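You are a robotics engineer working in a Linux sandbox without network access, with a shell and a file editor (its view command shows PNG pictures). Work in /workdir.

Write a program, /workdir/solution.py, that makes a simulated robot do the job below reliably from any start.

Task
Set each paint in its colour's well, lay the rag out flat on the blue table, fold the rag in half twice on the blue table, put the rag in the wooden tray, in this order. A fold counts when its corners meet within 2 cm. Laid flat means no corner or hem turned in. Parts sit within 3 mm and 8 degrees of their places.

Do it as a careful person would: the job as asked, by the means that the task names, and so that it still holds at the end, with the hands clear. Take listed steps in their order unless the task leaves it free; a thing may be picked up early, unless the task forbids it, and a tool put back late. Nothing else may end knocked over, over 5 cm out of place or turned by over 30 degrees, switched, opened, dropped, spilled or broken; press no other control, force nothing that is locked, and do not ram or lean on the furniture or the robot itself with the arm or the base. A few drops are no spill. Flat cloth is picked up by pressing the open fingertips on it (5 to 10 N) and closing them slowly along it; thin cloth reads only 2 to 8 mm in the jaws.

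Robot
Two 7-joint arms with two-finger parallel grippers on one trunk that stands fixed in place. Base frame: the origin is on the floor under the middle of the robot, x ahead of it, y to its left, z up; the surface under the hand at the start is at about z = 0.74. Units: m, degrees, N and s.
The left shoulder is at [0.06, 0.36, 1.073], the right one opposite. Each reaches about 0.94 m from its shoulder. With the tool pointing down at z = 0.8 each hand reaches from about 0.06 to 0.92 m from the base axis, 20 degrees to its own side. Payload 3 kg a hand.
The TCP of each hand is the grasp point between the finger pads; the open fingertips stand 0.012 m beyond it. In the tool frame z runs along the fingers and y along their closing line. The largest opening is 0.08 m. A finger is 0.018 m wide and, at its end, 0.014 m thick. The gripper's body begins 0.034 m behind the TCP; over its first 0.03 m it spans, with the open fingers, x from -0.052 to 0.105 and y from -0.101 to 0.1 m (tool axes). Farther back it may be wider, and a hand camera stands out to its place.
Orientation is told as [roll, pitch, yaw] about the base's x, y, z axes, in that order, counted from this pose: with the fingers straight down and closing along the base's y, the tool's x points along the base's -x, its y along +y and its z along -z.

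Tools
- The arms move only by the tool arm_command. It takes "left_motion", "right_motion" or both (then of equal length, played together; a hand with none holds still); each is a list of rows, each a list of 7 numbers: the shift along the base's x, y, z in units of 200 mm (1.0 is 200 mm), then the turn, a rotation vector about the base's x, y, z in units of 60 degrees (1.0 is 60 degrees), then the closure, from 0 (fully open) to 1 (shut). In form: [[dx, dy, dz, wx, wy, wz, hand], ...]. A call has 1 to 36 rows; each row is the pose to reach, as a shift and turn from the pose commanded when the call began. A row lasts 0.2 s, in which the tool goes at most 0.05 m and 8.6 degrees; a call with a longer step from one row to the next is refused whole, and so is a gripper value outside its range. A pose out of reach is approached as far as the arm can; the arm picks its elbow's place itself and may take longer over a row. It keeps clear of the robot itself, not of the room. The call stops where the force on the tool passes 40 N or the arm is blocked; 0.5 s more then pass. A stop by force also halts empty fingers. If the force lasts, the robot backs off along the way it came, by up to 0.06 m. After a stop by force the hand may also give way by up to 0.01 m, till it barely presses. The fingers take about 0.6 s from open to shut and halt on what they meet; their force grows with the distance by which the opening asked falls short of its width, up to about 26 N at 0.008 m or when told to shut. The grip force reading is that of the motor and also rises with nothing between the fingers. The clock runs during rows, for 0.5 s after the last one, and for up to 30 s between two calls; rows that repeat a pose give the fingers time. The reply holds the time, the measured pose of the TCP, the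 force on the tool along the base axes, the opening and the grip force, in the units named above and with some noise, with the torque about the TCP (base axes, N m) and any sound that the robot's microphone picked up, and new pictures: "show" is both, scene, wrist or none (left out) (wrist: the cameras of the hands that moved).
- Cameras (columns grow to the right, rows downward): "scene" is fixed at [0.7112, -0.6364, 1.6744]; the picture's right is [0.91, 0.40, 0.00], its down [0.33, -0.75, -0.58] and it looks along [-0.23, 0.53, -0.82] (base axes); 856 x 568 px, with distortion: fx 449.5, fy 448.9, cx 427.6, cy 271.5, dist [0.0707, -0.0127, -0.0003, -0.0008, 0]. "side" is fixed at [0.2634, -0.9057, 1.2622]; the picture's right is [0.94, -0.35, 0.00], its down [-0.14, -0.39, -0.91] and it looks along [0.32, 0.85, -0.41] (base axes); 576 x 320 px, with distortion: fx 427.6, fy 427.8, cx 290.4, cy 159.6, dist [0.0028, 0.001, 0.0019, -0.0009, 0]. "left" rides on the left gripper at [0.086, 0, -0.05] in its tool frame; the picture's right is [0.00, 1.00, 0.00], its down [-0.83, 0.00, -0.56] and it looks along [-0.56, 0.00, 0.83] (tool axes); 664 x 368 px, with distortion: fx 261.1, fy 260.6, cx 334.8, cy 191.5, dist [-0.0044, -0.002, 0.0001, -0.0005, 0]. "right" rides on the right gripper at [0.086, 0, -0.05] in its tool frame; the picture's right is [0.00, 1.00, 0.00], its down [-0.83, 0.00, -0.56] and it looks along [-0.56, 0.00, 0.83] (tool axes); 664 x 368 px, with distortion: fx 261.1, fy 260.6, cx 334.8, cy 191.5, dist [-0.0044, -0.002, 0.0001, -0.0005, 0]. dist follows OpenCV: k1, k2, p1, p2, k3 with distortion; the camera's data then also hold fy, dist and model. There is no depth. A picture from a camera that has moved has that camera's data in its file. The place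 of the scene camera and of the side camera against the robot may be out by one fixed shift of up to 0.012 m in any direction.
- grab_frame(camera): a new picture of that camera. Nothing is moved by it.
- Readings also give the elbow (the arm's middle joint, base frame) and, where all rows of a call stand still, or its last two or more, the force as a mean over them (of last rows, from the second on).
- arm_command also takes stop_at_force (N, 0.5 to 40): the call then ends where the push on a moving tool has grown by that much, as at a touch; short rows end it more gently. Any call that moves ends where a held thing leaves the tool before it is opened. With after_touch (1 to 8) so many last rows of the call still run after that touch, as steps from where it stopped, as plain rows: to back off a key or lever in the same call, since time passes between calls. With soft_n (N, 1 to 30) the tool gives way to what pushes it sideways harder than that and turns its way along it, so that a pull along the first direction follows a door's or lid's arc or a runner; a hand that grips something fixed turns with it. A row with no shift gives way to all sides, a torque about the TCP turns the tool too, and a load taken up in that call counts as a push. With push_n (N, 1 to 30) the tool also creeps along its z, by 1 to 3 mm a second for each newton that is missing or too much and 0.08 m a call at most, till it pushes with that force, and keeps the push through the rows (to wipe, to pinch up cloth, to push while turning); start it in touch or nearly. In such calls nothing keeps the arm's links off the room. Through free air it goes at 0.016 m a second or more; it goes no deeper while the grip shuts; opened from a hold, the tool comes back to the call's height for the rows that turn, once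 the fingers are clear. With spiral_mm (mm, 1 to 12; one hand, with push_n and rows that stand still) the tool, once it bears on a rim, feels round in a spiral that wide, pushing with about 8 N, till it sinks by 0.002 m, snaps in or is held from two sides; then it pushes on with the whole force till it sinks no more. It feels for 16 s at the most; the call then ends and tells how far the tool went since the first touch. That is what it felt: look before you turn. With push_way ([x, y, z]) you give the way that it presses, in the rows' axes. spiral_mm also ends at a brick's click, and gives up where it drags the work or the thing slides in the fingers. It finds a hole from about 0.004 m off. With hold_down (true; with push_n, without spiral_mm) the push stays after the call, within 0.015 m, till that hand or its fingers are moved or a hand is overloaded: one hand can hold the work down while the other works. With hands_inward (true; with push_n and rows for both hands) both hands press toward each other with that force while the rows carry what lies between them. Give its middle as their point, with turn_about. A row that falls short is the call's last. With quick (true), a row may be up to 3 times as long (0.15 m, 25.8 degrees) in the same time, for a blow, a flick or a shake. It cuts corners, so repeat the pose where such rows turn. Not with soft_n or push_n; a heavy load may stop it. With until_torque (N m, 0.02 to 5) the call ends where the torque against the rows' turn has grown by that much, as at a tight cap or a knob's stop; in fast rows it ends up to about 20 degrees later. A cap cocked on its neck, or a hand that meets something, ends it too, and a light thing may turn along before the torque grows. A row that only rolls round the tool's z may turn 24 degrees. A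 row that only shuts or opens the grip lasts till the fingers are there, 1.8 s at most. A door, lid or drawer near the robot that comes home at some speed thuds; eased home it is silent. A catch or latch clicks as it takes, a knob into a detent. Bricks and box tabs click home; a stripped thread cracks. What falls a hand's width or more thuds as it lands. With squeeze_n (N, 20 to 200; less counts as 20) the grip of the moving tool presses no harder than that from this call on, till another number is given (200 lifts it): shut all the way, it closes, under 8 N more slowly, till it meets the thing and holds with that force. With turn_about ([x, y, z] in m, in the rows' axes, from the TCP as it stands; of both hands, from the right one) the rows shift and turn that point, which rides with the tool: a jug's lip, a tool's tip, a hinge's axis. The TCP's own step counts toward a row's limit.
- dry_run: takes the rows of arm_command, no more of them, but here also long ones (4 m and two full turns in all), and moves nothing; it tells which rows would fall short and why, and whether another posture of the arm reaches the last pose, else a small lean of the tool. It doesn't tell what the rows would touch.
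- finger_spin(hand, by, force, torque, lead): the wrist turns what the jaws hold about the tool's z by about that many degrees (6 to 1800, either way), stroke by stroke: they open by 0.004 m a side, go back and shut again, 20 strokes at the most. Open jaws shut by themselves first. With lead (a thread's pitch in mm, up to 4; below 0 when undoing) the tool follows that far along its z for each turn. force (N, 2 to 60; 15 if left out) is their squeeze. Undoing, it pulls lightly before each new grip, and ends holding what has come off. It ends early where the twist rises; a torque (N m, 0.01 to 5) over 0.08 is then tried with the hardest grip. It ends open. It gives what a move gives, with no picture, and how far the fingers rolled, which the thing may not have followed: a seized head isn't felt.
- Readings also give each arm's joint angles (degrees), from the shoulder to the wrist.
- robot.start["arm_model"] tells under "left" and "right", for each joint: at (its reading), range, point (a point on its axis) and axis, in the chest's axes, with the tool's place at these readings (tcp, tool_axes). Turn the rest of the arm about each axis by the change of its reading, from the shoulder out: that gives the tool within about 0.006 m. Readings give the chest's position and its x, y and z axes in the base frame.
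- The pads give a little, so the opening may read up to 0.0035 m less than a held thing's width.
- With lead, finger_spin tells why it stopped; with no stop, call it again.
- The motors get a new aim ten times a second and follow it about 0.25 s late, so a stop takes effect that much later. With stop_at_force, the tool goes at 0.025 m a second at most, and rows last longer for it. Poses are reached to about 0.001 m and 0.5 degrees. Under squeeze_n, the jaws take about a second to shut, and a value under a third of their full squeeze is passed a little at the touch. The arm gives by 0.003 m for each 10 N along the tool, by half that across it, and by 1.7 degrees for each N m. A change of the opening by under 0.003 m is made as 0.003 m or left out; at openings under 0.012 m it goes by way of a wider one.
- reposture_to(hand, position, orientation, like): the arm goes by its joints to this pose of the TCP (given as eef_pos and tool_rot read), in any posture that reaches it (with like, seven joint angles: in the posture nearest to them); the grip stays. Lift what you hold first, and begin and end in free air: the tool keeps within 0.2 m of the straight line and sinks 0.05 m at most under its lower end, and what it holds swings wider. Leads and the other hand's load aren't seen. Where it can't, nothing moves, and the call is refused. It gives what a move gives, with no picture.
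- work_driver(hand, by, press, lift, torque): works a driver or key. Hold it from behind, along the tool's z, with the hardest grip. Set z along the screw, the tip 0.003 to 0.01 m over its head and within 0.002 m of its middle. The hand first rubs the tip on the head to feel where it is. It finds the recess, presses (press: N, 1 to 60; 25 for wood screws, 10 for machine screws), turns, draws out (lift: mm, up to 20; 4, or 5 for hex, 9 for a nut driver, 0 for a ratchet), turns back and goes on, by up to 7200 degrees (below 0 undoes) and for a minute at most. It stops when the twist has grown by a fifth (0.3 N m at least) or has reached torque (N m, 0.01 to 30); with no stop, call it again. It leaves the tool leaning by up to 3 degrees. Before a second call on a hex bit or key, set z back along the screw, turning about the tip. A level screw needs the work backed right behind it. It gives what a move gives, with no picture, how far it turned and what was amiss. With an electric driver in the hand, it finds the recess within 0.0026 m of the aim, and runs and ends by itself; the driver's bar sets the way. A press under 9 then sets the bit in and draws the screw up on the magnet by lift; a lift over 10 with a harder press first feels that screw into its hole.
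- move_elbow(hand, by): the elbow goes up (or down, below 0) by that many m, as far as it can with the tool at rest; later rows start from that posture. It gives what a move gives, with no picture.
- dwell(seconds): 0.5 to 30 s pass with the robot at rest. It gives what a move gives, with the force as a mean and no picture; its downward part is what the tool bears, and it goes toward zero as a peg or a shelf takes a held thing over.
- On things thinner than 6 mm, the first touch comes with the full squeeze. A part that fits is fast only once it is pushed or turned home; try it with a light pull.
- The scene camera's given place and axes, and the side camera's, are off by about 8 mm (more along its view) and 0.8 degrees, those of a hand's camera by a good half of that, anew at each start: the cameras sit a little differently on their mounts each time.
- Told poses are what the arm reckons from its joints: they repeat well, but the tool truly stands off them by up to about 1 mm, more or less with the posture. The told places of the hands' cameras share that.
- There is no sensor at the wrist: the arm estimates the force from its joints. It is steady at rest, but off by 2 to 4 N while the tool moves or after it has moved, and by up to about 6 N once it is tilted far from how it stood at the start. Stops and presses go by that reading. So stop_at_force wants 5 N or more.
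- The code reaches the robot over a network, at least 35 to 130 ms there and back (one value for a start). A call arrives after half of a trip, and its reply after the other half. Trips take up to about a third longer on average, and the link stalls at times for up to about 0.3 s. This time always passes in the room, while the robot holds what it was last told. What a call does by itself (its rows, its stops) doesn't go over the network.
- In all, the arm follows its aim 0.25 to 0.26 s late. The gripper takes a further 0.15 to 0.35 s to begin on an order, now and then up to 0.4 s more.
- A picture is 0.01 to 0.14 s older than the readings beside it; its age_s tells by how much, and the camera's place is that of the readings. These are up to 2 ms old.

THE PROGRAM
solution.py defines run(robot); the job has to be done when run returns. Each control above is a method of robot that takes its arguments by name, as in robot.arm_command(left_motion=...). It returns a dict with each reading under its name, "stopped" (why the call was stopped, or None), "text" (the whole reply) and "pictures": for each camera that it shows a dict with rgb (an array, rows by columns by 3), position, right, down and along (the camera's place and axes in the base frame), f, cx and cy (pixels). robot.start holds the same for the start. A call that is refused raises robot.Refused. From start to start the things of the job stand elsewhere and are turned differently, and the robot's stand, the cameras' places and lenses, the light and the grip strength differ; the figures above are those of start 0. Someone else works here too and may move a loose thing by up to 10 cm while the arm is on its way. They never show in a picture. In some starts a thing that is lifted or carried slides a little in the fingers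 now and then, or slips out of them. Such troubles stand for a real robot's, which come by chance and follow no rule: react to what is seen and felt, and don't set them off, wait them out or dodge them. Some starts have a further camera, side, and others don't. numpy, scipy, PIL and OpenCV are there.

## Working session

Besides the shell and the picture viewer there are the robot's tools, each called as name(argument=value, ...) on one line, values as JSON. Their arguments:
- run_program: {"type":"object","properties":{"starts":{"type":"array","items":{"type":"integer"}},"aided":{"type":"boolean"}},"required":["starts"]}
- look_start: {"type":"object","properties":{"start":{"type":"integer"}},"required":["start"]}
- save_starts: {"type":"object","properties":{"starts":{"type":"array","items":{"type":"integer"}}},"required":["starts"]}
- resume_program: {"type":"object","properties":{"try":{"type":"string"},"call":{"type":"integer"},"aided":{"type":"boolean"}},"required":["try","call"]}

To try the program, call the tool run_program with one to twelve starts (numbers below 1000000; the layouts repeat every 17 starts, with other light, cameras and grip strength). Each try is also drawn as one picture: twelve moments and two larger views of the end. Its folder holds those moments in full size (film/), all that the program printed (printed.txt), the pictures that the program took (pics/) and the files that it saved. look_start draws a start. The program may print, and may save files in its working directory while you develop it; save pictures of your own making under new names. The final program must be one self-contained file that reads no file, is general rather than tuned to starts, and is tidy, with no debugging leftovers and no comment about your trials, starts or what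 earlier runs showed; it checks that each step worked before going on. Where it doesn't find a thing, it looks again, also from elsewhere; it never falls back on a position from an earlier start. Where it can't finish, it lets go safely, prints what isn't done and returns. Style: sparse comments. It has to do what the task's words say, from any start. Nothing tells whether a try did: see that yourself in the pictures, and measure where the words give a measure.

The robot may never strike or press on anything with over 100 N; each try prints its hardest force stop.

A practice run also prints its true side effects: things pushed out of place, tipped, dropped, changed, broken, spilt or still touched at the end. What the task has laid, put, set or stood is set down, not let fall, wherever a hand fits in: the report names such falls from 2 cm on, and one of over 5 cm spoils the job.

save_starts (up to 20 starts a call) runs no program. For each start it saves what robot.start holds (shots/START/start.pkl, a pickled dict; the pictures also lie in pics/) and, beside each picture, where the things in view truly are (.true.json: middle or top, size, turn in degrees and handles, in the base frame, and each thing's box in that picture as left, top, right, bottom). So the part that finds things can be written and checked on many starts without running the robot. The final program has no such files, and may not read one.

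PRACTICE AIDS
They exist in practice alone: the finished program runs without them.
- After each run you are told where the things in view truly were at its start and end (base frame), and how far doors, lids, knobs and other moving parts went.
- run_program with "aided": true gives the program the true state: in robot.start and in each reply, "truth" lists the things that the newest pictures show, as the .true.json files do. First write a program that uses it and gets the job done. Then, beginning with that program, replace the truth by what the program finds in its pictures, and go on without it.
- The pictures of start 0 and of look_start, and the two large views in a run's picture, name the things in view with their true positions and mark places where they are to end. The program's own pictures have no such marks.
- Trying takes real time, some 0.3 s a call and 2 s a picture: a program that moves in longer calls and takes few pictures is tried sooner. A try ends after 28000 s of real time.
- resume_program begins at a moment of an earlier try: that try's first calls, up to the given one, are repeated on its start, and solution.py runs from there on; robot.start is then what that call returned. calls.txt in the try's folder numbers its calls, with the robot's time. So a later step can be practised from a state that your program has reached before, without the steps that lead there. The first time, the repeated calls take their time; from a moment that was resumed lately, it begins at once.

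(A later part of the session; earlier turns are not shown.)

```bash
cd /workdir && cat src/table.py src/cloth.py dev/spy.py dev/hook.py
```

```text
RAG_SIZE = 0.32
RAG_Z = 0.742
TRAY_SIZE = 0.24
RIM_Z = 0.77
CELL = 0.001


def disc(size):
    return cv2.getStructuringElement(cv2.MORPH_ELLIPSE, (size, size))


def opened(mask, size):
    return cv2.morphologyEx(mask.astype(np.uint8), cv2.MORPH_OPEN, disc(size)) > 0


def grown(mask, size):
    return cv2.dilate(mask.astype(np.uint8), disc(size)) > 0


def main_part(mask, marks=None):
    """The connected part of a mask that holds the most marks."""
    labels = cv2.connectedComponents(mask.astype(np.uint8), connectivity=4)[1]
    votes = np.bincount(labels[mask if marks is None else mask & marks], minlength=1)
    return mask & (labels == votes.argmax()) & (votes.max() > 150)


def large_parts(mask, area):
    _, labels, stats, _ = cv2.connectedComponentsWithStats(mask.astype(np.uint8))
    return mask & (stats[:, cv2.CC_STAT_AREA] * CELL ** 2 > area)[labels]


def extreme(points, toward):
    """The tip of a corner; blur has taken a little off it."""
    reach = points @ way(toward)
    return points[reach > reach.max() - 0.0007].mean(0) + 0.001 * way(toward)


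class Outline:
    """The border of a region on the table."""

    def __init__(self, points):
        self.points = points
        moments = cv2.moments(points.astype(np.float32) * 1000)
        self.area = moments['m00'] * 1e-6
        self.middle = np.array([moments['m10'], moments['m01']]) / moments['m00'] / 1000

    def corner(self, toward):
        return extreme(self.points, toward)

    def corners(self, angle=0.0):
        """Near left, near right, far right and far left, looking along a bearing."""
        return np.array([self.corner(angle + turn) for turn in (135, -135, -45, 45)])

    def heading(self, near):
        """The bearing of the sides, the one nearest to a given one."""
        return near + wrap(cv2.minAreaRect(self.points.astype(np.float32))[2] - near, 90)

    def size(self, angle):
        return np.ptp(self.points @ frame(angle).T, axis=0)

    def tip(self, toward):
        """The width and place of the last millimetres of a corner."""
        reach = self.points @ way(toward)
        last, more = (self.points[reach > reach.max() - depth] @ way(toward + 90) for depth in (0.004, 0.01))
        return np.ptp(last), np.array([reach.max() - 0.002, (more.min() + more.max()) / 2]) @ frame(toward)

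    def dent(self, span=12):
        """The depth and place of the border's sharpest dent, and the border's bearing there."""
        before, after = np.roll(self.points, span, 0), np.roll(self.points, -span, 0)
        normals = (after - before) @ frame(90) / np.linalg.norm(after - before, axis=1, keepdims=True).clip(CELL)
        depths = ((self.points - before) * normals).sum(1) * np.sign(((self.middle - before) * normals).sum(1))
        i = depths.argmax()
        return depths[i], self.points[i], bearing(after[i] - before[i])


class Plan:
    """A picture as seen from above, with its colours taken against the blue of the table."""

    def __init__(self, view, z):
        hue, saturation, _ = hue_saturation(view.rgb)
        bluish = view.rgb[(np.abs(hue - 212) < 22) & (saturation > 0.08) & (view.clear > 0)]
        self.grid = make_grid(view.ground(view.centre, z), (0.4, 0.55), CELL)
        rgb, inside = view.plan(self.grid, z, view.rgb.astype(np.float32))
        self.seen = inside & (view.plan(self.grid, z, view.clear * 255)[0] > 250)
        red, green, self.blue = np.moveaxis(rgb / (np.median(bluish, 0) if len(bluish) else 255), -1, 0)
        coolness, greenness = self.blue / (red + 1e-3), green / (red + 1e-3)
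        warm = (coolness < 0.8) | (rgb[..., 0] > 248)
        self.table = large_parts(opened(self.seen & ~warm & (coolness > 0.88) & (self.blue > 0.3), 5), 0.008)
        top = np.zeros(self.seen.shape, np.uint8)
        if self.table.any():
            cv2.fillConvexPoly(top, cv2.convexHull(cv2.findNonZero(self.table.astype(np.uint8))), 1)
        things = self.seen & warm & (top > 0) & (red > 0.5)
        self.wood = opened(things & (coolness < 0.52) & (greenness > 0.56), 9)
        self.stripes = things & (greenness > 1.45 * coolness) & (greenness < 0.5) & (red > 0.8)
        self.pale = things & (red > 0.75)

    def outline(self, mask):
        """None unless the region is wholly in view."""
        if not mask.any() or (grown(mask, 7) & ~self.seen).any():
            return None
        border = max(cv2.findContours(mask.astype(np.uint8), cv2.RETR_EXTERNAL, cv2.CHAIN_APPROX_NONE)[0], key=len)
        return Outline(self.grid[border[:, 0, 1], border[:, 0, 0]])

    def rag(self, others=()):
        """Where the striped cloth lies, apart from wood and from the outlines of other things."""
        cloth = (self.pale & ~grown(self.wood, 3)).astype(np.uint8)
        for points in others:
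            cv2.fillConvexPoly(cloth, np.round((points - self.grid[0, 0]) / CELL).astype(np.int32)[:, ::-1].copy(), 0)
        return (cloth > 0) & grown(main_part(large_parts(opened(cloth, 9), 0.004), self.stripes), 7)

    def tray(self):
        """The tray's middle and the bearing of a side."""
        points = self.grid[main_part(grown(self.wood, 15)) & self.wood]
        if len(points) < 4000:
            return None
        middle, size, angle = cv2.minAreaRect(points.astype(np.float32))
        return (np.array(middle), angle) if np.abs(np.array(size) - TRAY_SIZE).max() < 0.016 else None

    def table_limit(self, axis):
        """The least x or y of the table top, if that edge is in view."""
        table, seen, blue = (np.moveaxis(a, axis, 0) for a in (self.table, self.seen, self.blue))
        lines = np.flatnonzero(table.any(0))
        first = table[:, lines].argmax(0)
        good = (first > 12) & (first < len(table) - 12) & seen[first - 12, lines]
        if good.sum() < 100:
            return None
        row = int(np.percentile(first[good], 30))
        lines = lines[good & (np.abs(first - row) < 6)]
        rise = np.maximum(np.diff(np.median(blue[row - 8:row + 9, lines], 1)), 0) ** 2
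        return self.grid[0, 0, axis] + CELL * (row - 7.5 + (rise @ np.arange(16) / rise.sum() if rise.any() else 7.5))


RIM_GRIP = (0.116, 0.766)
TRAY_SPOTS = np.array([[0.58, -0.1], [0.58, -0.4], [0.75, -0.2], [0.45, -0.2], [0.58, 0.1]])
RAG_SPOTS = np.array([[0.58, 0.1], [0.72, 0.15], [0.45, 0.1], [0.58, -0.15], [0.58, 0.35]])
LEANING_REACH = 0.845
GRIP_SPOT = np.array([0.008, 0.756])
CRAMPED_EDGE = 0.28
CORNER_OVERHANG = 0.031
LEFT_INSETS = (0.035, 0.06, 0.045)
SCOOP_POSTURE = [30, 15, 15, 130, -140, 25, 70]
SCOOP_SWINGS = (42, 38, 34, 30, 27, 24, 22, 20, 19, 18, 17, 15)


def closing(side, angle=0.0, pitch=0.0, swing=0.0):
    """Axes that close along a bearing, with the camera on its 'left' or 'right' side."""
    return tipped(facing(angle - 90 * SIDE[side], pitch), angle, swing)


def by_tip(tip, axes, opening=None):
    return tip - FINGERTIP * axes[:, 2], axes, opening


def upright_reach(hand, spot):
    return stretch(hand, at(spot, 0.75), closing(hand)) < FULL_STRETCH - 0.004


def nearer_hand(spot):
    return 'left' if spot[1] > 0 else 'right'


def beyond_reach(spot):
    """How far a spot lies past what either hand can touch when it leans."""
    return max(np.linalg.norm(spot - SHOULDER[nearer_hand(spot)][:2]) - LEANING_REACH, 0)


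class Tray:
    """The wooden tray, slid by its rim with the right hand; angle is the bearing of that rim."""

    def __init__(self, rig):
        self.rig = rig
        self.middle = TRAY_SPOTS[0]
        self.angle = -90.0
        self.home = None
        self.find()

    def find(self):
        self.rig.stand_aside('left')
        for spot in [self.middle, *TRAY_SPOTS]:
            for _ in range(2):
                view = self.rig.look('right', spot, 0.4, 0)
                found = Plan(view, RIM_Z).tray()
                if not found:
                    break
                self.middle = found[0]
                self.angle += wrap(found[1] - self.angle, 90)
                if np.linalg.norm(self.middle - spot) < 0.08:
                    return view
                spot = self.middle
        raise Trouble("the wooden tray wasn't found")

    def hand_pose(self, middle, angle, rise=0.0):
        return at(middle + RIM_GRIP[0] * way(angle), RIM_GRIP[1] + rise), facing(angle + 90), None

    def slide(self, goal, angle):
        rig = self.rig
        for _ in range(5):
            self.find()
            self.home = self.home or (self.middle, self.angle)
            if np.linalg.norm(self.middle - goal) < 0.02 and abs(self.angle - angle) < 8:
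                return
            rig.travel('right', *self.hand_pose(self.middle, self.angle, 0.034)[:2], 0.04)
            if rig.move(right=self.hand_pose(self.middle, self.angle), stop_at_force=8):
                rig.grip(['right'], 0, rest=2, squeeze_n=60)
                if rig.gap('right') > 0.001:
                    rig.move(right=self.hand_pose(goal, angle, 0.001), step=0.025, rest=1)
                    self.middle, self.angle = goal, angle
            rig.grip(['right'], 0.035, rest=1)
            rig.shift(['right'], [0, 0, 0.08])
        raise Trouble("the wooden tray couldn't be slid")


class Folder:
    """Lays the rag flat, folds it twice and puts it in the tray.

    Hems are slid over the table's near edge, where the fingers can take all layers by their faces.
    """

    def __init__(self, rig):
        self.rig = rig
        self.palette = self.tray = self.rag = self.edge = self.end = self.lane = self.overhang = None

    def make_room(self):
        """Finds the table's near edge and a lane to work in, and slides the tray to the table's right end."""
        rig = self.rig
        self.tray = Tray(rig)
        self.end = end = self.table_limit('right', 1, [(self.tray.middle[0], y) for y in (-0.42, -0.65, -0.2)], 0.4)
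        rig.stand_aside('right')
        self.lane = max(min(np.clip(0, end + 0.48, end + 0.58), self.palette.border()[:, 1].min() - 0.2), end + 0.46)
        self.edge = self.table_limit('left', 0, [(x, self.lane) for x in (0.42, 0.28, 0.6)], 0.4)
        self.edge = self.table_limit('left', 0, [(self.edge + d, self.lane) for d in (0, 0.04)], 0.2)
        log('N table', I(self.edge), 'lane', I(self.lane), 'end', I(end))
        # Close to the robot's body the fingers come in steeply, and a drooping hem would buckle on them.
        self.overhang = 0.018 if self.edge < CRAMPED_EDGE else 0.023
        x = self.edge + 0.42 if self.edge < CRAMPED_EDGE else max(self.edge + 0.21, 0.5)
        self.tray.slide(np.array([x, end + 0.14]), -90.0)

    def table_limit(self, hand, axis, spots, height):
        for spot in spots:
            limit = Plan(self.rig.look(hand, np.array(spot), height, 0), TABLE_Z).table_limit(axis)
            if limit is not None and abs(limit - spot[axis]) < 0.7 * height:
                return limit
        raise Trouble("the table's edge wasn't found")

    def look(self, spot=None, height=0.46):
        """The outline of the part of the rag that lies on the table."""
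        for spot in [self.rag.middle if spot is None else spot, *RAG_SPOTS]:
            for _ in range(3):
                hand = 'left' if spot[1] > self.lane - 0.25 else 'right'
                self.rig.stand_aside(OTHER[hand])
                plan = Plan(self.rig.look(hand, spot, height, 0), RAG_Z)
                mask = plan.rag([self.palette.border()])
                if not mask.any():
                    break
                self.rag = plan.outline(mask)
                if self.rag:
                    return self.rag
                spot, height = plan.grid[mask].mean(0) + [0.02, 0], min(height + 0.06, 0.56)
        raise Trouble("the rag wasn't found")

    def touch(self, hand, point, axes):
        """Lowers the fingertips until they feel the table."""
        for _ in range(3):
            self.rig.move(**{hand: (point - [0, 0, 0.008], axes, None)}, stop_at_force=6)
            if self.rig.place(hand)[2] < point[2] + 0.009 + 0.02 * np.linalg.norm(axes[:2, 2]):
                return
        raise Trouble('the fingertips met something above the table')

    def stand(self, left, right, opening, push, angle=0.0):
        """Sets the fingertips of both hands on the cloth."""
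        rig, poses = self.rig, {}
        if left[1] - right[1] < 0.17:
            raise Trouble('the rag is too bunched up for two hands')
        for hand, spot in zip(HANDS, (left, right)):
            # Near the body an upright hand would be in line with its forearm, where the wrist jerks.
            axes = closing(hand, angle, 0, np.interp(spot[0], (0.35, 0.45), (-14, 0)))
            out = 0.006 * unit(spot - SHOULDER[hand][:2])
            poses[hand] = by_tip(at(spot, 0.741), within_reach(hand, at(spot + out, 0.745), axes))[:2]
            if rig.place(hand)[2] < 0.84:
                rig.move(**{hand: (at(rig.place(hand), 0.86), None, None)})
        rig.move(**{h: (at(p[:2] + 0.03 * SIDE[h] * way(angle + 90), 0.86), a, opening) for h, (p, a) in poses.items()})
        for hand in HANDS:
            rig.raise_elbow(hand)
        rig.move(**{h: [(at(p, z), a, opening) for z in (0.81, 0.775)] for h, (p, a) in poses.items()}, rest=1)
        for hand in HANDS:
            self.touch(hand, *poses[hand])
        rig.shift(HANDS, [1e-5, 0, 0], rest=1, push_n=push, push_way=DOWN)

    def drag(self, starts, ends):
        """Slides two spots of the cloth along the table under shut fingertips."""
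        rig = self.rig
        self.stand(*starts, 0.0, 4)
        goals = {h: (rig.place(h) + at(b - a, 0), None, None) for h, a, b in zip(HANDS, starts, ends)}
        rig.move(**goals, step=0.015, count=4, rest=2, push_n=4, push_way=DOWN)
        rig.shift(HANDS, [0, 0, 0.06], step=0.02)

    def push(self, start, end, axes, opening, turn=0.0, hand='right', spread=0.0):
        """Slides, turns or spreads the cloth under the fingertips of one hand."""
        rig = self.rig
        rig.stand_aside(OTHER[hand])
        point = by_tip(at(start, 0.741), axes)[0]
        rig.travel(hand, at(point, 0.785), axes, opening)
        self.touch(hand, point, axes)
        turned = Rotation.from_euler('z', turn, degrees=True).as_matrix() @ axes
        goal = rig.place(hand) + at(end - start, -0.0005)
        rig.move(**{hand: (goal, turned, opening + spread)}, step=0.012, count=3, rest=1, push_n=4, push_way=DOWN)
        rig.shift([hand], [0, 0, 0.06], step=0.02)

    def pull(self, start, end):
        """Draws one spot of the cloth along with the nearer hand."""
        def farther(hand):
            return max((p - SHOULDER[hand][:2] for p in (start, end)), key=np.linalg.norm)
        hand = min(HANDS, key=lambda h: np.linalg.norm(farther(h)))
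        out = farther(hand)
        spot = SHOULDER[hand][:2] + out + 0.012 * unit(out)
        self.push(start, end, within_reach(hand, at(spot, 0.745), facing(bearing(out) - 60 * SIDE[hand])), 0.0, 0, hand)

    def draw_on_table(self):
        """Draws the rag off the near edge and into the lane."""
        rag = self.look(self.rag.middle if self.rag else RAG_SPOTS[0])
< truncated lines 323-527 >
...   log('N align', I(off))
        if np.linalg.norm(off) < 0.015:
            rig.camera_error['right'][:3] += view.axes.T @ at(off, 0)

    def turn_over(self, overhangs, allowance, pitch, swing):
        """Lays the held hem on the far one; each hand with an overhang watches the far corner on its side."""
        rig = self.rig
        near = {h: self.rag.corner(135 * SIDE[h]) for h in overhangs}
        far = {h: self.rag.corner(45 * SIDE[h]) for h in overhangs}
        tips = {h: rig.place(h) + FINGERTIP * rig.axes(h)[:, 2] for h in HANDS}
        grips = {h: tip[1] for h, tip in tips.items()}
        # A grip that ended higher or farther out has less of the hem in the jaws.
        held = {h: overhangs[h] + (tips[h][::2] - [self.edge, 0] - GRIP_SPOT) @ [1, -1] for h in overhangs}
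        # A far hem that is out of reach is towed nearer by the held one.
        tow = np.clip(far['right'][0] - max(0.69, self.edge + 0.205), 0, 0.12)
        far = {h: corner - [0.8 * tow, 0] for h, corner in far.items()}

        def carry(xs, y, stations, step=0.02):
            poses = [{h: by_tip([xs.get(h, xs['right']) + x, grips[h] + y, TABLE_Z + z], closing(h, 0, pitch, lean))
                      for h in HANDS} for x, z, lean in stations]
            return self.follow(poses, step=step, rest=1) and rig.holds(HANDS)

        def target():
            return {h: far[h][0] - held[h] + allowance[0] for h in far}, allowance[1] + np.mean([far[h][1] - near[h][1] for h in far])
        if (carry({'right': self.edge}, 0, ((0.012 - 0.4 * tow, 0.052, 40), (0.06 - tow, 0.105, 22)))
                and carry(*target(), ((-0.176, 0.115, 10), (-0.116, 0.12, 0), (-0.061, 0.088, -18), (-0.034, 0.06, -swing)))):
            far = {h: self.far_corner(h, rig.view(h), corner) for h, corner in far.items()}
            log('N far', [I(c - [self.edge, 0]) for c in far.values()], I(list(overhangs.values())))
            self.rag.middle = far['right'] + [-0.08, (grips['left'] - grips['right']) / 2 + 0.02]
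            if carry(*target(), ((-0.01, 0.036, -swing),), 0.012):
                rig.grip(HANDS, 0.04, count=2, rest=1)
                rig.shift(HANDS, [0.018, 0, 0.005], step=0.01)
                rig.shift(HANDS, [0, 0, 0.07], step=0.02)
                return True
        carry({'right': self.edge}, 0, ((0.06, 0.105, 22), (0.005, 0.025, 30)))
        rig.clear_away()
        return False

    def measures(self, width, length):
        """Whether the outline has the size of the folded rag; the folds' bulges add to it."""
        excess = np.sort(self.rag.size(self.rag.heading(0))) - [width, length]
        return excess.min() > -0.02 and excess.max() < 0.028

    def overhangs(self, lengths):
        """How far each side of the cloth hangs over the near edge, told from its far corner."""
        return self.edge - (self.rag.corners()[[3, 2], 0] - lengths)

    def first_fold(self, left_inset):
        lengths = np.subtract(*self.rag.corners()[[[3, 2], [0, 1]], 0])
        self.drag_hem(self.edge - self.overhang, 0.05)
        for _ in range(3):
            corners, overhangs = self.look().corners(), self.overhangs(lengths)
            if np.abs(overhangs - self.overhang).max() < 0.35 * self.overhang:
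                break
            spots = corners[:2] + [[0.05, -0.018], [0.05, 0.018]]
            self.drag(spots, spots + np.outer(np.clip(overhangs - self.overhang, -0.03, 0.03), [1, 0]))
        else:
            return False
        self.align_cameras()
        spots = {'left': (self.edge, corners[0, 1] - left_inset), 'right': (self.edge, corners[1, 1] + 0.013)}
        overhangs = dict(zip(HANDS, overhangs))
        if not (self.scoop(spots, overhangs, 0.005, 0.001) and self.turn_over(overhangs, (0.001, 0.0005), 0, 30)):
            return False
        self.look()
        return self.measures(RAG_SIZE / 2, RAG_SIZE)

    def second_fold(self):
        """Turns the strip end on, with its hems to the right, and folds it like the whole rag."""
        angle, middle = self.rag.heading(90), np.array([max(self.edge + 0.19, 0.5), self.lane])
        self.push(self.rag.middle, middle, facing(angle - 90), OPEN, -angle)
        for least_gap in (0.0022, 0.0022, 0.001):
            angle = self.look(middle).heading(0)
            if not self.measures(RAG_SIZE / 2, RAG_SIZE):
                break
            corners = self.rag.corners(angle)
            lengths, end = np.linalg.norm(corners[[3, 2]] - corners[:2], axis=1), corners[:2].mean(0)
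            self.push(end + 0.06 * way(angle), np.array([self.edge - self.overhang + 0.06, self.lane]), facing(angle), OPEN, -angle)
            y = self.look([self.edge + 0.14, self.lane]).corner(-135)[1]
            left, right = self.overhangs(lengths)
            spots = {'left': (self.edge, y + 0.135), 'right': (self.edge, y + 0.015)}
            if (abs(right - self.overhang) < 0.012
                    and self.scoop(spots, {'left': 0.7 * left + 0.3 * right, 'right': right}, 0.006, least_gap, -12)
                    and self.turn_over({'right': right}, (0, -0.005), -12, 24)):
                self.look(height=0.32)
                return self.measures(RAG_SIZE / 2, RAG_SIZE / 2)
            spot = self.look().middle + [0.07, 0]
            self.push(spot, spot + [0.045, 0], facing(0), OPEN)
        return False

    def pick_brink(self):
        """A spot on the table's edge where the fingers can reach deep, and the bearing from it into the table."""
        if self.edge >= CRAMPED_EDGE:
            return np.array([self.edge, self.lane - 0.05]), 0.0
        self.rig.stand_aside('left')
        x = self.edge + 0.14
        return np.array([x, self.table_limit('right', 1, [(x, self.end + d) for d in (0, 0.04)], 0.2)]), 90.0

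    def take_square(self, brink, inward):
        """Turns the loose corners to a spot on the table's edge and takes them there."""
        angle, middle = self.rag.heading(90) + 45, brink + 0.15 * way(inward)
        for _ in range(3):
            self.push(self.rag.middle, middle, facing(angle), 0.07, inward - angle)
            angle = self.look(middle, 0.32).heading(inward + 45) - 45
            if not self.measures(RAG_SIZE / 2, RAG_SIZE / 2):
                break
            spot = self.rag.corner(angle + 180) + 0.072 * way(angle)
            self.push(spot, brink + (0.072 - CORNER_OVERHANG) * way(inward), facing(angle), 0.06, inward - angle)
            self.tray.find()
            inside, along = frame(inward) @ (self.look(brink + 0.08 * way(inward), 0.32).points - brink).T
            along = along[inside < 0.004]
            if len(along) and self.scoop({'right': brink + (along.min() + along.max()) / 2 * way(inward + 90)},
                                         {'right': CORNER_OVERHANG - 0.004}, 0.009, 0.001, 0, inward):
                return True
            angle = self.look().heading(inward + 45) - 45
        return False

    def lay_in_tray(self, inward):
        """Hangs the folded rag from its corner and lays it along the tray's diagonal."""
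        rig, angle, side = self.rig, 135 + self.tray.angle, 'left' if inward else 'right'
        grip = rig.place('right')[:2]

        def carry(poses, step, rest=1):
            return rig.move(right=poses, step=step, rest=rest) and rig.holds(['right'])

        def over_tray(*stations):
            return [(at(self.tray.middle + x * way(angle), z), closing(side, angle, 0, lean), None) for x, z, lean in stations]
        lift = [(at(grip + x * way(inward), z), closing(side, inward, 0, lean), None)
                for x, z, lean in ((0.005, 0.815, 45), (0.04, 0.915, 22), (0.12, 1.025, 0))]
        if carry(lift, 0.02) and carry(over_tray((0.11, 1.005, 0)), 0.025, 2):
            rig.raise_elbow('right')
            carry(over_tray((0.11, 0.957, 5), (0.04, 0.921, 20), (-0.03, 0.855, 27), (-0.08, 0.792, 27)), 0.015)
            rig.grip(['right'], 0.04, count=2, rest=1)
            rig.shift(['right'], at(-0.018 * way(angle), 0.006), step=0.01)
            rig.shift(['right'], [0, 0, 0.08], step=0.02)
            return True
        rig.clear_away()
        return False

    def in_tray(self):
        plan = Plan(self.tray.find(), 0.748)
        self.rag = plan.outline(plan.rag())
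        return bool(self.rag and self.measures(RAG_SIZE / 2, RAG_SIZE / 2)
                    and np.abs((self.rag.points - self.tray.middle) @ frame(self.tray.angle).T).max() < TRAY_SIZE / 2)

    def fold_and_stow(self, palette, done):
        """Begins again from the flat rag when a fold fails; done lists the steps that hold."""
        self.palette = palette
        self.make_room()
        for attempt, left_inset in enumerate(LEFT_INSETS):
            del done[1:]
            self.lay_flat(folded=attempt > 0)
            done.append(STEPS[1])
            if self.first_fold(left_inset) and self.second_fold():
                done.append(STEPS[2])
                brink, inward = self.pick_brink()
                if self.take_square(brink, inward) and self.lay_in_tray(inward):
                    break
        else:
            raise Trouble("the rag didn't come through the folds and the carrying")
        if not self.in_tray():
            raise Trouble("the rag doesn't lie folded inside the tray")
        done.append(STEPS[3])


import os as _os, time as _time, json as _json
_LOG = open('log.txt', 'w')
def log(*a): print(*a, file=_LOG, flush=True)
np.set_printoptions(precision=4, suppress=True, linewidth=200)
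_T0 = _time.time(); LIMIT = 3000
class Spy:
    def __init__(s, r):
        s.r = r; s.start = r.start; s.Refused = r.Refused; s.n = 0; s.truth = r.start.get('truth'); s.last = r.start
    def __getattr__(s, name):
        f = getattr(s.r, name)
        def call(**k):
            t0 = _time.time()
            if t0 - _T0 > LIMIT: raise SystemError('time')
            r = f(**k); s.n += name != 'dry_run'
            if r.get('truth'): s.truth = r['truth']
            if name == 'dry_run': return r
            if name == 'grab_frame':
                log(f"#{s.n} pic {k['camera']}")
                if r.get('truth'): _json.dump(r['truth'], open(f'truth_{s.n}.json', 'w'))
                return r
            s.last = r
            hs = [h for h in ('left', 'right') if h + '_motion' in k or k.get('hand') == h]
            o = ' '.join(f'{a}={v}' for a, v in k.items() if not a.endswith('_motion'))
            log(f"#{s.n} t={r.get('time')} ({_time.time()-t0:.0f}s) {name if name!='arm_command' else len(k[hs[0]+'_motion'])} {o}")
            for h in hs: log(f"    {h[0]} {r[h+'_eef_pos']} {r[h+'_tool_rot']} F={r[h+'_contact_force']} gap={r[h+'_finger_gap']} gf={r[h+'_grasp_force']} q={[round(x) for x in r[h+'_joint angles']]}")
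            if r.get('stopped'): log('    STOP', r['stopped'])
            for l in r['text'].split('\n'):
                if l and not l.startswith(('left_', 'right_', 'time', 'chest', 'stopped in', 'stops so far')) and 'joints allow' not in l: log('    TEXT', l)
            return r
        return call
    def thing(s, name): return [t for t in s.truth if t['name'] == name]
def variant(tag):
    for i in range(100):
        try: _os.mkdir(f'/tmp/var_{tag}_{i}'); return i
        except FileExistsError: pass

START = int(_os.getcwd().split('start')[-1])
import sys as _sys
def I(a): return np.round(np.asarray(a, float) * 1000).astype(int)
def UV(spy, name, o=(0, 0), fresh=False):
    if not spy.truth: return
    if fresh: spy.grab_frame(camera='scene')
    t = spy.thing('rag')
    if not t or 'own_corners' not in t[0]: return
    t = t[0]; c = np.array(t['own_corners']); d = c[:, :2] - o; D = lambda i, j: int(1000 * np.linalg.norm(c[i] - c[j]))
    log('UV', name, 'u', I(d[:, 0]), 'v', I(d[:, 1]), 'z', I(c[:, 2] - 0.74), 'max', max(D(i, j) for i in range(4) for j in range(4)), 'top', round(t['top_z'] * 1000 - 740), 'open', t['lies_open'])
    return c
def _wrap(cls, name, after):
    f = getattr(cls, name)
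    def g(s, *a, **k):
        who = _sys._getframe(1).f_code.co_name; log('>>', name, 'from', who); r = f(s, *a, **k); after(s, r, who); return r
    setattr(cls, name, g)
_view = Rig.view
def _v(s, h): s.last_view = _view(s, h); return s.last_view
Rig.view = _v
_N = {}
def _tag(who): _N[who] = _N.get(who, 0) + 1; return f'{who}{_N[who]}'
def _shot(view, name, middle, z, points=None):
    g = make_grid(middle, 0.21, 0.001); im = view.plan(g, z)[0][..., ::-1].copy()
    if points is not None: cv2.polylines(im, [np.round((points - g[0, 0]) / 0.001).astype(np.int32)[:, ::-1].copy()], True, (0, 255, 0))
    cv2.imwrite(f't_{name}.png', im[::-1, ::-1])
def _look(s, rag, who):
    n = _tag(who); _shot(s.rig.last_view, n, rag.middle, RAG_Z, rag.points); c = rag.corners(); a = rag.heading(0)
    log('SEE', n, 'u', I(c[:, 0] - s.edge), 'v', I(c[:, 1]), 'size', I(rag.size(a)), 'angle', round(a, 1), 'area', round(rag.area / 0.1024, 3)); UV(s.rig.robot, n, (s.edge, 0))
_wrap(Folder, 'look', _look)
def _scoop(s, r, who):
    n = _tag('shut_' + who); log('N', n, r, s.rig.gap('left'), s.rig.gap('right')); UV(s.rig.robot, n, (s.edge, 0), True)
_wrap(Folder, 'scoop', _scoop)
for _n in ('first_fold', 'second_fold', 'lay_flat', 'take_square', 'lay_in_tray', 'turn_over'): _wrap(Folder, _n, lambda s, r, who, n=_n: log('N', n, r))
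def _tray(s, r, who):
    n = _tag('tray'); _shot(s.rig.last_view, n, s.tray.middle, 0.748); log('N in_tray', r, s.rag and I(s.rag.size(s.rag.heading(0)))); UV(s.rig.robot, n, s.tray.middle)
_wrap(Folder, 'in_tray', _tray)
def _find(s, r, who):
    t = s.rig.robot.truth and s.rig.robot.thing('wooden tray')
    log('TRAY', I(s.middle), round(s.angle), t and (I(s.middle - t[0]['centre'][:2]), round(wrap(s.angle - t[0]['yaw'], 90), 1)))
_wrap(Tray, 'find', _find)
_follow = Folder.follow
def _f(s, poses, **k):
    r = _follow(s, poses, **k); who = _sys._getframe(1).f_code.co_name
    if PICS and k.get('rest') and who == 'scoop':
        n = _tag(who)
        for h in poses[0]: cv2.imwrite(f'v_{n}_{h[0]}.png', _view(s.rig, h).rgb[..., ::-1])
    return r
Folder.follow = _f; PICS = True

_run = run
def go(robot, paints=True):
    if not paints: Painter.set_all = Painter.calibrate
    spy = Spy(robot)
    try: _run(spy)
    except Exception:
        import traceback; log('TROUBLE', traceback.format_exc())
    log('N time', spy.last['time'], spy.n, round(_time.time() - _T0))
def resumed(robot, run):
    import re
    L = open(f'/workdir/runs/{run:03d}_start{START}/log.txt').read().split('\n'); spy = Spy(robot); rig = Rig(spy); f = Folder(rig)
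    rig.opening = {h: rig.gap(h) for h in HANDS}
    rig.camera_error['left'] = np.array(re.search(r'\[(.*?)\]', [l for l in L if l.startswith('calib')][-1])[1].split(), float)
    f.edge, f.lane, f.end = np.array(next(l for l in L if l.startswith('N table')).split()[2::2], float) / 1000
    f.palette = object.__new__(Palette); f.palette.middle = np.array([0.6, 0.7]); f.palette.angle = 0
    return spy, rig, f
```

run_program(starts=[250,258,234,238,246,254,256,257], aided=true)

```text
start 250: the program ran to its end; ended at 673 s after 487 calls; force stops 0; side effects: none; picture: runs/074_start250/film.png
truly, at the start (base frame, m): enamel palette middle [0.667, 0.545, 0.745], turned -101.0 degrees; paint pan middle [0.533, 0.552, 0.751], turned -87.0 degrees; paint pan middle [0.538, 0.459, 0.751], turned -82.0 degrees; paint pan middle [0.528, 0.645, 0.751], turned -92.0 degrees; paint pan middle [0.53, 0.598, 0.751], turned -82.0 degrees; paint pan middle [0.535, 0.505, 0.751], turned -92.0 degrees; rag middle [0.667, 0.244, 0.75], its own corners [[0.525, 0.344, 0.741], [0.529, 0.17, 0.744], [0.814, 0.123, 0.741], [0.804, 0.336, 0.741]], 59% lying open; blue table top [0.795, 0.24, 0.74], turned 90.0 degrees; cloth tray top [0.75, -0.062, 0.745], turned -97.0 degrees; wooden tray middle [0.75, -0.062, 0.755], turned -97.0 degrees; grey paint tray middle [0.533, 0.552, 0.745], turned -87.0 degrees
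truly, at the end (base frame, m): enamel palette middle [0.669, 0.544, 0.745], turned -103.0 degrees; paint pan middle [0.622, 0.639, 0.747], turned -103.0 degrees; paint pan middle [0.688, 0.583, 0.752], turned -102.0 degrees; paint pan middle [0.678, 0.542, 0.752], turned -103.0 degrees; paint pan middle [0.669, 0.499, 0.752], turned -103.0 degrees; paint pan middle [0.659, 0.458, 0.752], turned -103.0 degrees; rag middle [0.667, 0.244, 0.75], its own corners [[0.525, 0.344, 0.741], [0.529, 0.17, 0.744], [0.814, 0.123, 0.741], [0.804, 0.336, 0.741]], 59% lying open; blue table top [0.795, 0.24, 0.74], turned 90.0 degrees; cloth tray top [0.75, -0.062, 0.745], turned -97.0 degrees; grey paint tray middle [0.533, 0.552, 0.745], turned -87.0 degrees
Stopped: not in their wells: red, yellow, green, blue, purple
Not done: set the paints in their wells, lay the rag flat, fold the rag twice, put the rag in the wooden tray

start 258: the program ran to its end; ended at 269 s after 174 calls; force stops 0; side effects: none; picture: runs/074_start258/film.png
truly, at the start (base frame, m): enamel palette middle [0.725, 0.496, 0.745], turned 147.0 degrees; paint pan middle [0.518, 0.484, 0.751], turned -90.0 degrees; paint pan middle [0.518, 0.391, 0.751], turned -85.0 degrees; paint pan middle [0.518, 0.577, 0.751], turned -95.0 degrees; paint pan middle [0.518, 0.531, 0.751], turned -85.0 degrees; paint pan middle [0.518, 0.438, 0.751], turned -95.0 degrees; rag middle [0.667, 0.194, 0.75], its own corners [[0.525, 0.294, 0.741], [0.529, 0.12, 0.744], [0.814, 0.073, 0.741], [0.804, 0.286, 0.741]], 59% lying open; blue table top [0.795, 0.19, 0.74], turned 90.0 degrees; cloth tray top [0.716, -0.063, 0.745], turned -87.0 degrees; grey paint tray middle [0.518, 0.484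, 0.745], turned -90.0 degrees; wooden tray middle [0.716, -0.063, 0.755], turned -87.0 degrees
truly, at the end (base frame, m): enamel palette middle [0.725, 0.496, 0.745], turned 147.0 degrees; paint pan middle [0.791, 0.441, 0.752], turned -33.0 degrees; paint pan middle [0.756, 0.464, 0.752], turned -33.0 degrees; paint pan middle [0.72, 0.488, 0.752], turned -32.0 degrees; paint pan middle [0.683, 0.511, 0.752], turned -32.0 degrees; paint pan middle [0.647, 0.534, 0.752], turned -32.0 degrees; rag middle [0.667, 0.194, 0.75], its own corners [[0.525, 0.294, 0.741], [0.529, 0.12, 0.744], [0.814, 0.073, 0.741], [0.804, 0.286, 0.741]], 59% lying open; blue table top [0.795, 0.19, 0.74], turned 90.0 degrees; cloth tray top [0.716, -0.063, 0.745], turned -87.0 degrees; grey paint tray middle [0.519, 0.484, 0.745], turned -90.0 degrees
Not done: lay the rag flat, fold the rag twice, put the rag in the wooden tray

start 234: the program ran to its end; ended at 252 s after 178 calls; force stops 0; side effects: none; picture: runs/074_start234/film.png
truly, at the start (base frame, m): enamel palette middle [0.62, 0.31, 0.745], turned 88.0 degrees; paint pan middle [0.469, 0.421, 0.751], turned -76.0 degrees; paint pan middle [0.491, 0.33, 0.751], turned -71.0 degrees; paint pan middle [0.447, 0.511, 0.751], turned -81.0 degrees; paint pan middle [0.458, 0.466, 0.751], turned -71.0 degrees; paint pan middle [0.48, 0.375, 0.751], turned -81.0 degrees; rag middle [0.567, 0.094, 0.75], its own corners [[0.425, 0.194, 0.741], [0.429, 0.02, 0.744], [0.714, -0.027, 0.741], [0.704, 0.185, 0.741]], 59% lying open; blue table top [0.695, 0.09, 0.74], turned 90.0 degrees; cloth tray top [0.642, -0.185, 0.745], turned -96.0 degrees; wooden tray middle [0.642, -0.185, 0.755],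 turned -96.0 degrees; grey paint tray middle [0.469, 0.421, 0.745], turned -76.0 degrees
truly, at the end (base frame, m): enamel palette middle [0.62, 0.31, 0.745], turned 88.0 degrees; paint pan middle [0.608, 0.224, 0.752], turned -92.0 degrees; paint pan middle [0.609, 0.267, 0.752], turned -92.0 degrees; paint pan middle [0.61, 0.311, 0.752], turned -92.0 degrees; paint pan middle [0.612, 0.354, 0.752], turned -91.0 degrees; paint pan middle [0.613, 0.396, 0.752], turned -92.0 degrees; rag middle [0.567, 0.094, 0.75], its own corners [[0.425, 0.194, 0.741], [0.429, 0.02, 0.744], [0.714, -0.027, 0.741], [0.704, 0.185, 0.741]], 59% lying open; blue table top [0.695, 0.09, 0.74], turned 90.0 degrees; cloth tray top [0.642, -0.185, 0.745], turned -96.0 degrees; grey paint tray middle [0.469, 0.421, 0.745], turned -76.0 degrees; wooden tray middle [0.642, -0.185, 0.755], turned -96.0 degrees
Not done: lay the rag flat, fold the rag twice, put the rag in the wooden tray

start 238: the program ran to its end; ended at 274 s after 190 calls; force stops 0; side effects: none; picture: runs/074_start238/film.png
truly, at the start (base frame, m): enamel palette middle [0.623, 0.586, 0.745], turned 150.0 degrees; paint pan middle [0.438, 0.526, 0.751], turned -86.0 degrees; paint pan middle [0.444, 0.433, 0.751], turned -81.0 degrees; paint pan middle [0.431, 0.619, 0.751], turned -91.0 degrees; paint pan middle [0.434, 0.572, 0.751], turned -81.0 degrees; paint pan middle [0.441, 0.48, 0.751], turned -91.0 degrees; rag middle [0.567, 0.194, 0.751], its own corners [[0.426, 0.294, 0.741], [0.43, 0.12, 0.744], [0.711, 0.072, 0.741], [0.704, 0.285, 0.741]], 58% lying open; blue table top [0.695, 0.19, 0.74], turned 90.0 degrees; cloth tray top [0.554, -0.078, 0.745], turned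 -62.0 degrees; wooden tray middle [0.554, -0.078, 0.755], turned -62.0 degrees; grey paint tray middle [0.438, 0.526, 0.745], turned -86.0 degrees
truly, at the end (base frame, m): enamel palette middle [0.639, 0.51, 0.745], turned 150.0 degrees; paint pan middle [0.708, 0.458, 0.752], turned -30.0 degrees; paint pan middle [0.671, 0.48, 0.752], turned -30.0 degrees; paint pan middle [0.635, 0.501, 0.752], turned -30.0 degrees; paint pan middle [0.597, 0.523, 0.752], turned -30.0 degrees; paint pan middle [0.56, 0.545, 0.752], turned -30.0 degrees; rag middle [0.567, 0.194, 0.751], its own corners [[0.426, 0.294, 0.741], [0.43, 0.12, 0.744], [0.711, 0.072, 0.741], [0.704, 0.285, 0.741]], 58% lying open; blue table top [0.695, 0.19, 0.74], turned 90.0 degrees; cloth tray top [0.554, -0.078, 0.745], turned -62.0 degrees; grey paint tray middle [0.437, 0.526, 0.745], turned -86.0 degrees; wooden tray middle [0.554, -0.078, 0.755], turned -62.0 degrees
Not done: lay the rag flat, fold the rag twice, put the rag in the wooden tray

start 246: the program ran to its end; ended at 285 s after 197 calls; force stops 0; side effects: none; picture: runs/074_start246/film.png
truly, at the start (base frame, m): enamel palette middle [0.585, 0.395, 0.745], turned -96.0 degrees; paint pan middle [0.461, 0.417, 0.751], turned -96.0 degrees; paint pan middle [0.45, 0.324, 0.751], turned -91.0 degrees; paint pan middle [0.471, 0.509, 0.751], turned -101.0 degrees; paint pan middle [0.466, 0.463, 0.751], turned -91.0 degrees; paint pan middle [0.456, 0.37, 0.751], turned -101.0 degrees; rag middle [0.567, 0.145, 0.752], its own corners [[0.426, 0.244, 0.741], [0.43, 0.07, 0.744], [0.705, 0.035, 0.769], [0.703, 0.236, 0.741]], 55% lying open; blue table top [0.695, 0.14, 0.74], turned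 90.0 degrees; cloth tray top [0.582, -0.078, 0.745], turned -81.0 degrees; wooden tray middle [0.582, -0.078, 0.755], turned -81.0 degrees; grey paint tray middle [0.461, 0.417, 0.745], turned -96.0 degrees
truly, at the end (base frame, m): enamel palette middle [0.585, 0.395, 0.745], turned -97.0 degrees; paint pan middle [0.605, 0.48, 0.752], turned -97.0 degrees; paint pan middle [0.6, 0.437, 0.752], turned -96.0 degrees; paint pan middle [0.595, 0.395, 0.752], turned -97.0 degrees; paint pan middle [0.59, 0.352, 0.752], turned -97.0 degrees; paint pan middle [0.586, 0.309, 0.752], turned -96.0 degrees; rag middle [0.567, 0.145, 0.752], its own corners [[0.426, 0.244, 0.741], [0.43, 0.07, 0.744], [0.705, 0.035, 0.769], [0.703, 0.236, 0.741]], 55% lying open; blue table top [0.695, 0.14, 0.74], turned 90.0 degrees; cloth tray top [0.582, -0.078, 0.745], turned -81.0 degrees; grey paint tray middle [0.461, 0.417, 0.745], turned -96.0 degrees; wooden tray middle [0.582, -0.078, 0.755], turned -81.0 degrees
Not done: lay the rag flat, fold the rag twice, put the rag in the wooden tray

start 254: the program ran to its end; ended at 280 s after 201 calls; force stops 0; side effects: none; picture: runs/074_start254/film.png
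truly, at the start (base frame, m): enamel palette middle [0.633, 0.579, 0.745], turned -103.0 degrees; paint pan middle [0.482, 0.574, 0.751], turned -86.0 degrees; paint pan middle [0.489, 0.481, 0.751], turned -81.0 degrees; paint pan middle [0.475, 0.666, 0.751], turned -91.0 degrees; paint pan middle [0.479, 0.62, 0.751], turned -81.0 degrees; paint pan middle [0.486, 0.528, 0.751], turned -91.0 degrees; rag middle [0.616, 0.246, 0.754], its own corners [[0.476, 0.337, 0.741], [0.481, 0.172, 0.746], [0.752, 0.115, 0.741], [0.751, 0.337, 0.741]], 57% lying open; blue table top [0.745, 0.24, 0.74], turned 90.0 degrees; cloth tray top [0.59, 0.034, 0.745], turned -67.0 degrees; wooden tray middle [0.59, 0.034, 0.755], turned -67.0 degrees; grey paint tray middle [0.482, 0.574, 0.745], turned -86.0 degrees
truly, at the end (base frame, m): enamel palette middle [0.703, 0.525, 0.745], turned -101.0 degrees; paint pan middle [0.73, 0.608, 0.752], turned -102.0 degrees; paint pan middle [0.722, 0.566, 0.752], turned -102.0 degrees; paint pan middle [0.713, 0.523, 0.752], turned -101.0 degrees; paint pan middle [0.704, 0.481, 0.752], turned -102.0 degrees; paint pan middle [0.696, 0.439, 0.752], turned -101.0 degrees; rag middle [0.616, 0.246, 0.754], its own corners [[0.476, 0.337, 0.741], [0.481, 0.172, 0.746], [0.752, 0.115, 0.741], [0.751, 0.337, 0.741]], 57% lying open; blue table top [0.745, 0.24, 0.74], turned 90.0 degrees; cloth tray top [0.59, 0.034, 0.745], turned -67.0 degrees; grey paint tray middle [0.482, 0.574, 0.745], turned -86.0 degrees
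Not done: lay the rag flat, fold the rag twice, put the rag in the wooden tray

start 256: the program ran to its end; ended at 835 s after 523 calls; force stops 0; side effects: none; picture: runs/074_start256/film.png
truly, at the start (base frame, m): enamel palette middle [0.578, 0.441, 0.745], turned -78.0 degrees; paint pan middle [0.404, 0.49, 0.751], turned -69.0 degrees; paint pan middle [0.437, 0.404, 0.751], turned -64.0 degrees; paint pan middle [0.371, 0.577, 0.751], turned -74.0 degrees; paint pan middle [0.387, 0.534, 0.751], turned -64.0 degrees; paint pan middle [0.421, 0.447, 0.751], turned -74.0 degrees; rag middle [0.517, 0.194, 0.751], its own corners [[0.376, 0.294, 0.741], [0.38, 0.12, 0.744], [0.659, 0.072, 0.741], [0.654, 0.285, 0.741]], 57% lying open; blue table top [0.645, 0.19, 0.74], turned 90.0 degrees; cloth tray top [0.501, -0.035, 0.745], turned -96.0 degrees; wooden tray middle [0.501, -0.035, 0.755], turned -96.0 degrees; grey paint tray middle [0.404, 0.49, 0.745], turned -69.0 degrees
truly, at the end (base frame, m): enamel palette middle [0.578, 0.44, 0.745], turned -78.0 degrees; paint pan middle [0.57, 0.527, 0.752], turned -78.0 degrees; paint pan middle [0.58, 0.484, 0.752], turned -78.0 degrees; paint pan middle [0.588, 0.443, 0.752], turned -78.0 degrees; paint pan middle [0.505, 0.481, 0.75], turned -82.0 degrees; paint pan middle [0.607, 0.358, 0.752], turned -78.0 degrees; rag middle [0.517, 0.194, 0.751], its own corners [[0.376, 0.294, 0.741], [0.38, 0.12, 0.744], [0.659, 0.072, 0.741], [0.654, 0.285, 0.741]], 57% lying open; blue table top [0.645, 0.19, 0.74], turned 90.0 degrees; cloth tray top [0.501, -0.035, 0.745], turned -96.0 degrees; grey paint tray middle [0.439, 0.505, 0.745], turned -82.0 degrees
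Stopped: not in their wells: blue
Not done: set the paints in their wells, lay the rag flat, fold the rag twice, put the rag in the wooden tray

start 257: the program ran to its end; ended at 276 s after 186 calls; force stops 0; side effects: none; picture: runs/074_start257/film.png
truly, at the start (base frame, m): enamel palette middle [0.778, 0.439, 0.745], turned 165.0 degrees; paint pan middle [0.573, 0.366, 0.751], turned -85.0 degrees; paint pan middle [0.582, 0.273, 0.751], turned -80.0 degrees; paint pan middle [0.564, 0.458, 0.751], turned -90.0 degrees; paint pan middle [0.569, 0.412, 0.751], turned -80.0 degrees; paint pan middle [0.577, 0.32, 0.751], turned -90.0 degrees; rag middle [0.717, 0.095, 0.752], its own corners [[0.575, 0.195, 0.741], [0.58, 0.019, 0.744], [0.859, -0.027, 0.741], [0.854, 0.186, 0.741]], 57% lying open; blue table top [0.845, 0.09, 0.74], turned 90.0 degrees; cloth tray top [0.777, -0.135, 0.745], turned -116.0 degrees; grey paint tray middle [0.573, 0.366, 0.745], turned -85.0 degrees; wooden tray middle [0.777, -0.135, 0.755], turned -116.0 degrees
truly, at the end (base frame, m): enamel palette middle [0.777, 0.439, 0.745], turned 165.0 degrees; paint pan middle [0.858, 0.407, 0.752], turned 165.0 degrees; paint pan middle [0.816, 0.419, 0.752], turned -14.0 degrees; paint pan middle [0.775, 0.429, 0.752], turned -15.0 degrees; paint pan middle [0.733, 0.441, 0.752], turned -15.0 degrees; paint pan middle [0.691, 0.452, 0.752], turned -15.0 degrees; rag middle [0.717, 0.095, 0.752], its own corners [[0.575, 0.195, 0.741], [0.58, 0.019, 0.744], [0.859, -0.027, 0.741], [0.854, 0.186, 0.741]], 57% lying open; blue table top [0.845, 0.09, 0.74], turned 90.0 degrees; cloth tray top [0.777, -0.135, 0.745], turned -116.0 degrees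; grey paint tray middle [0.58, 0.37, 0.745], turned -84.0 degrees
Not done: lay the rag flat, fold the rag twice, put the rag in the wooden tray
```

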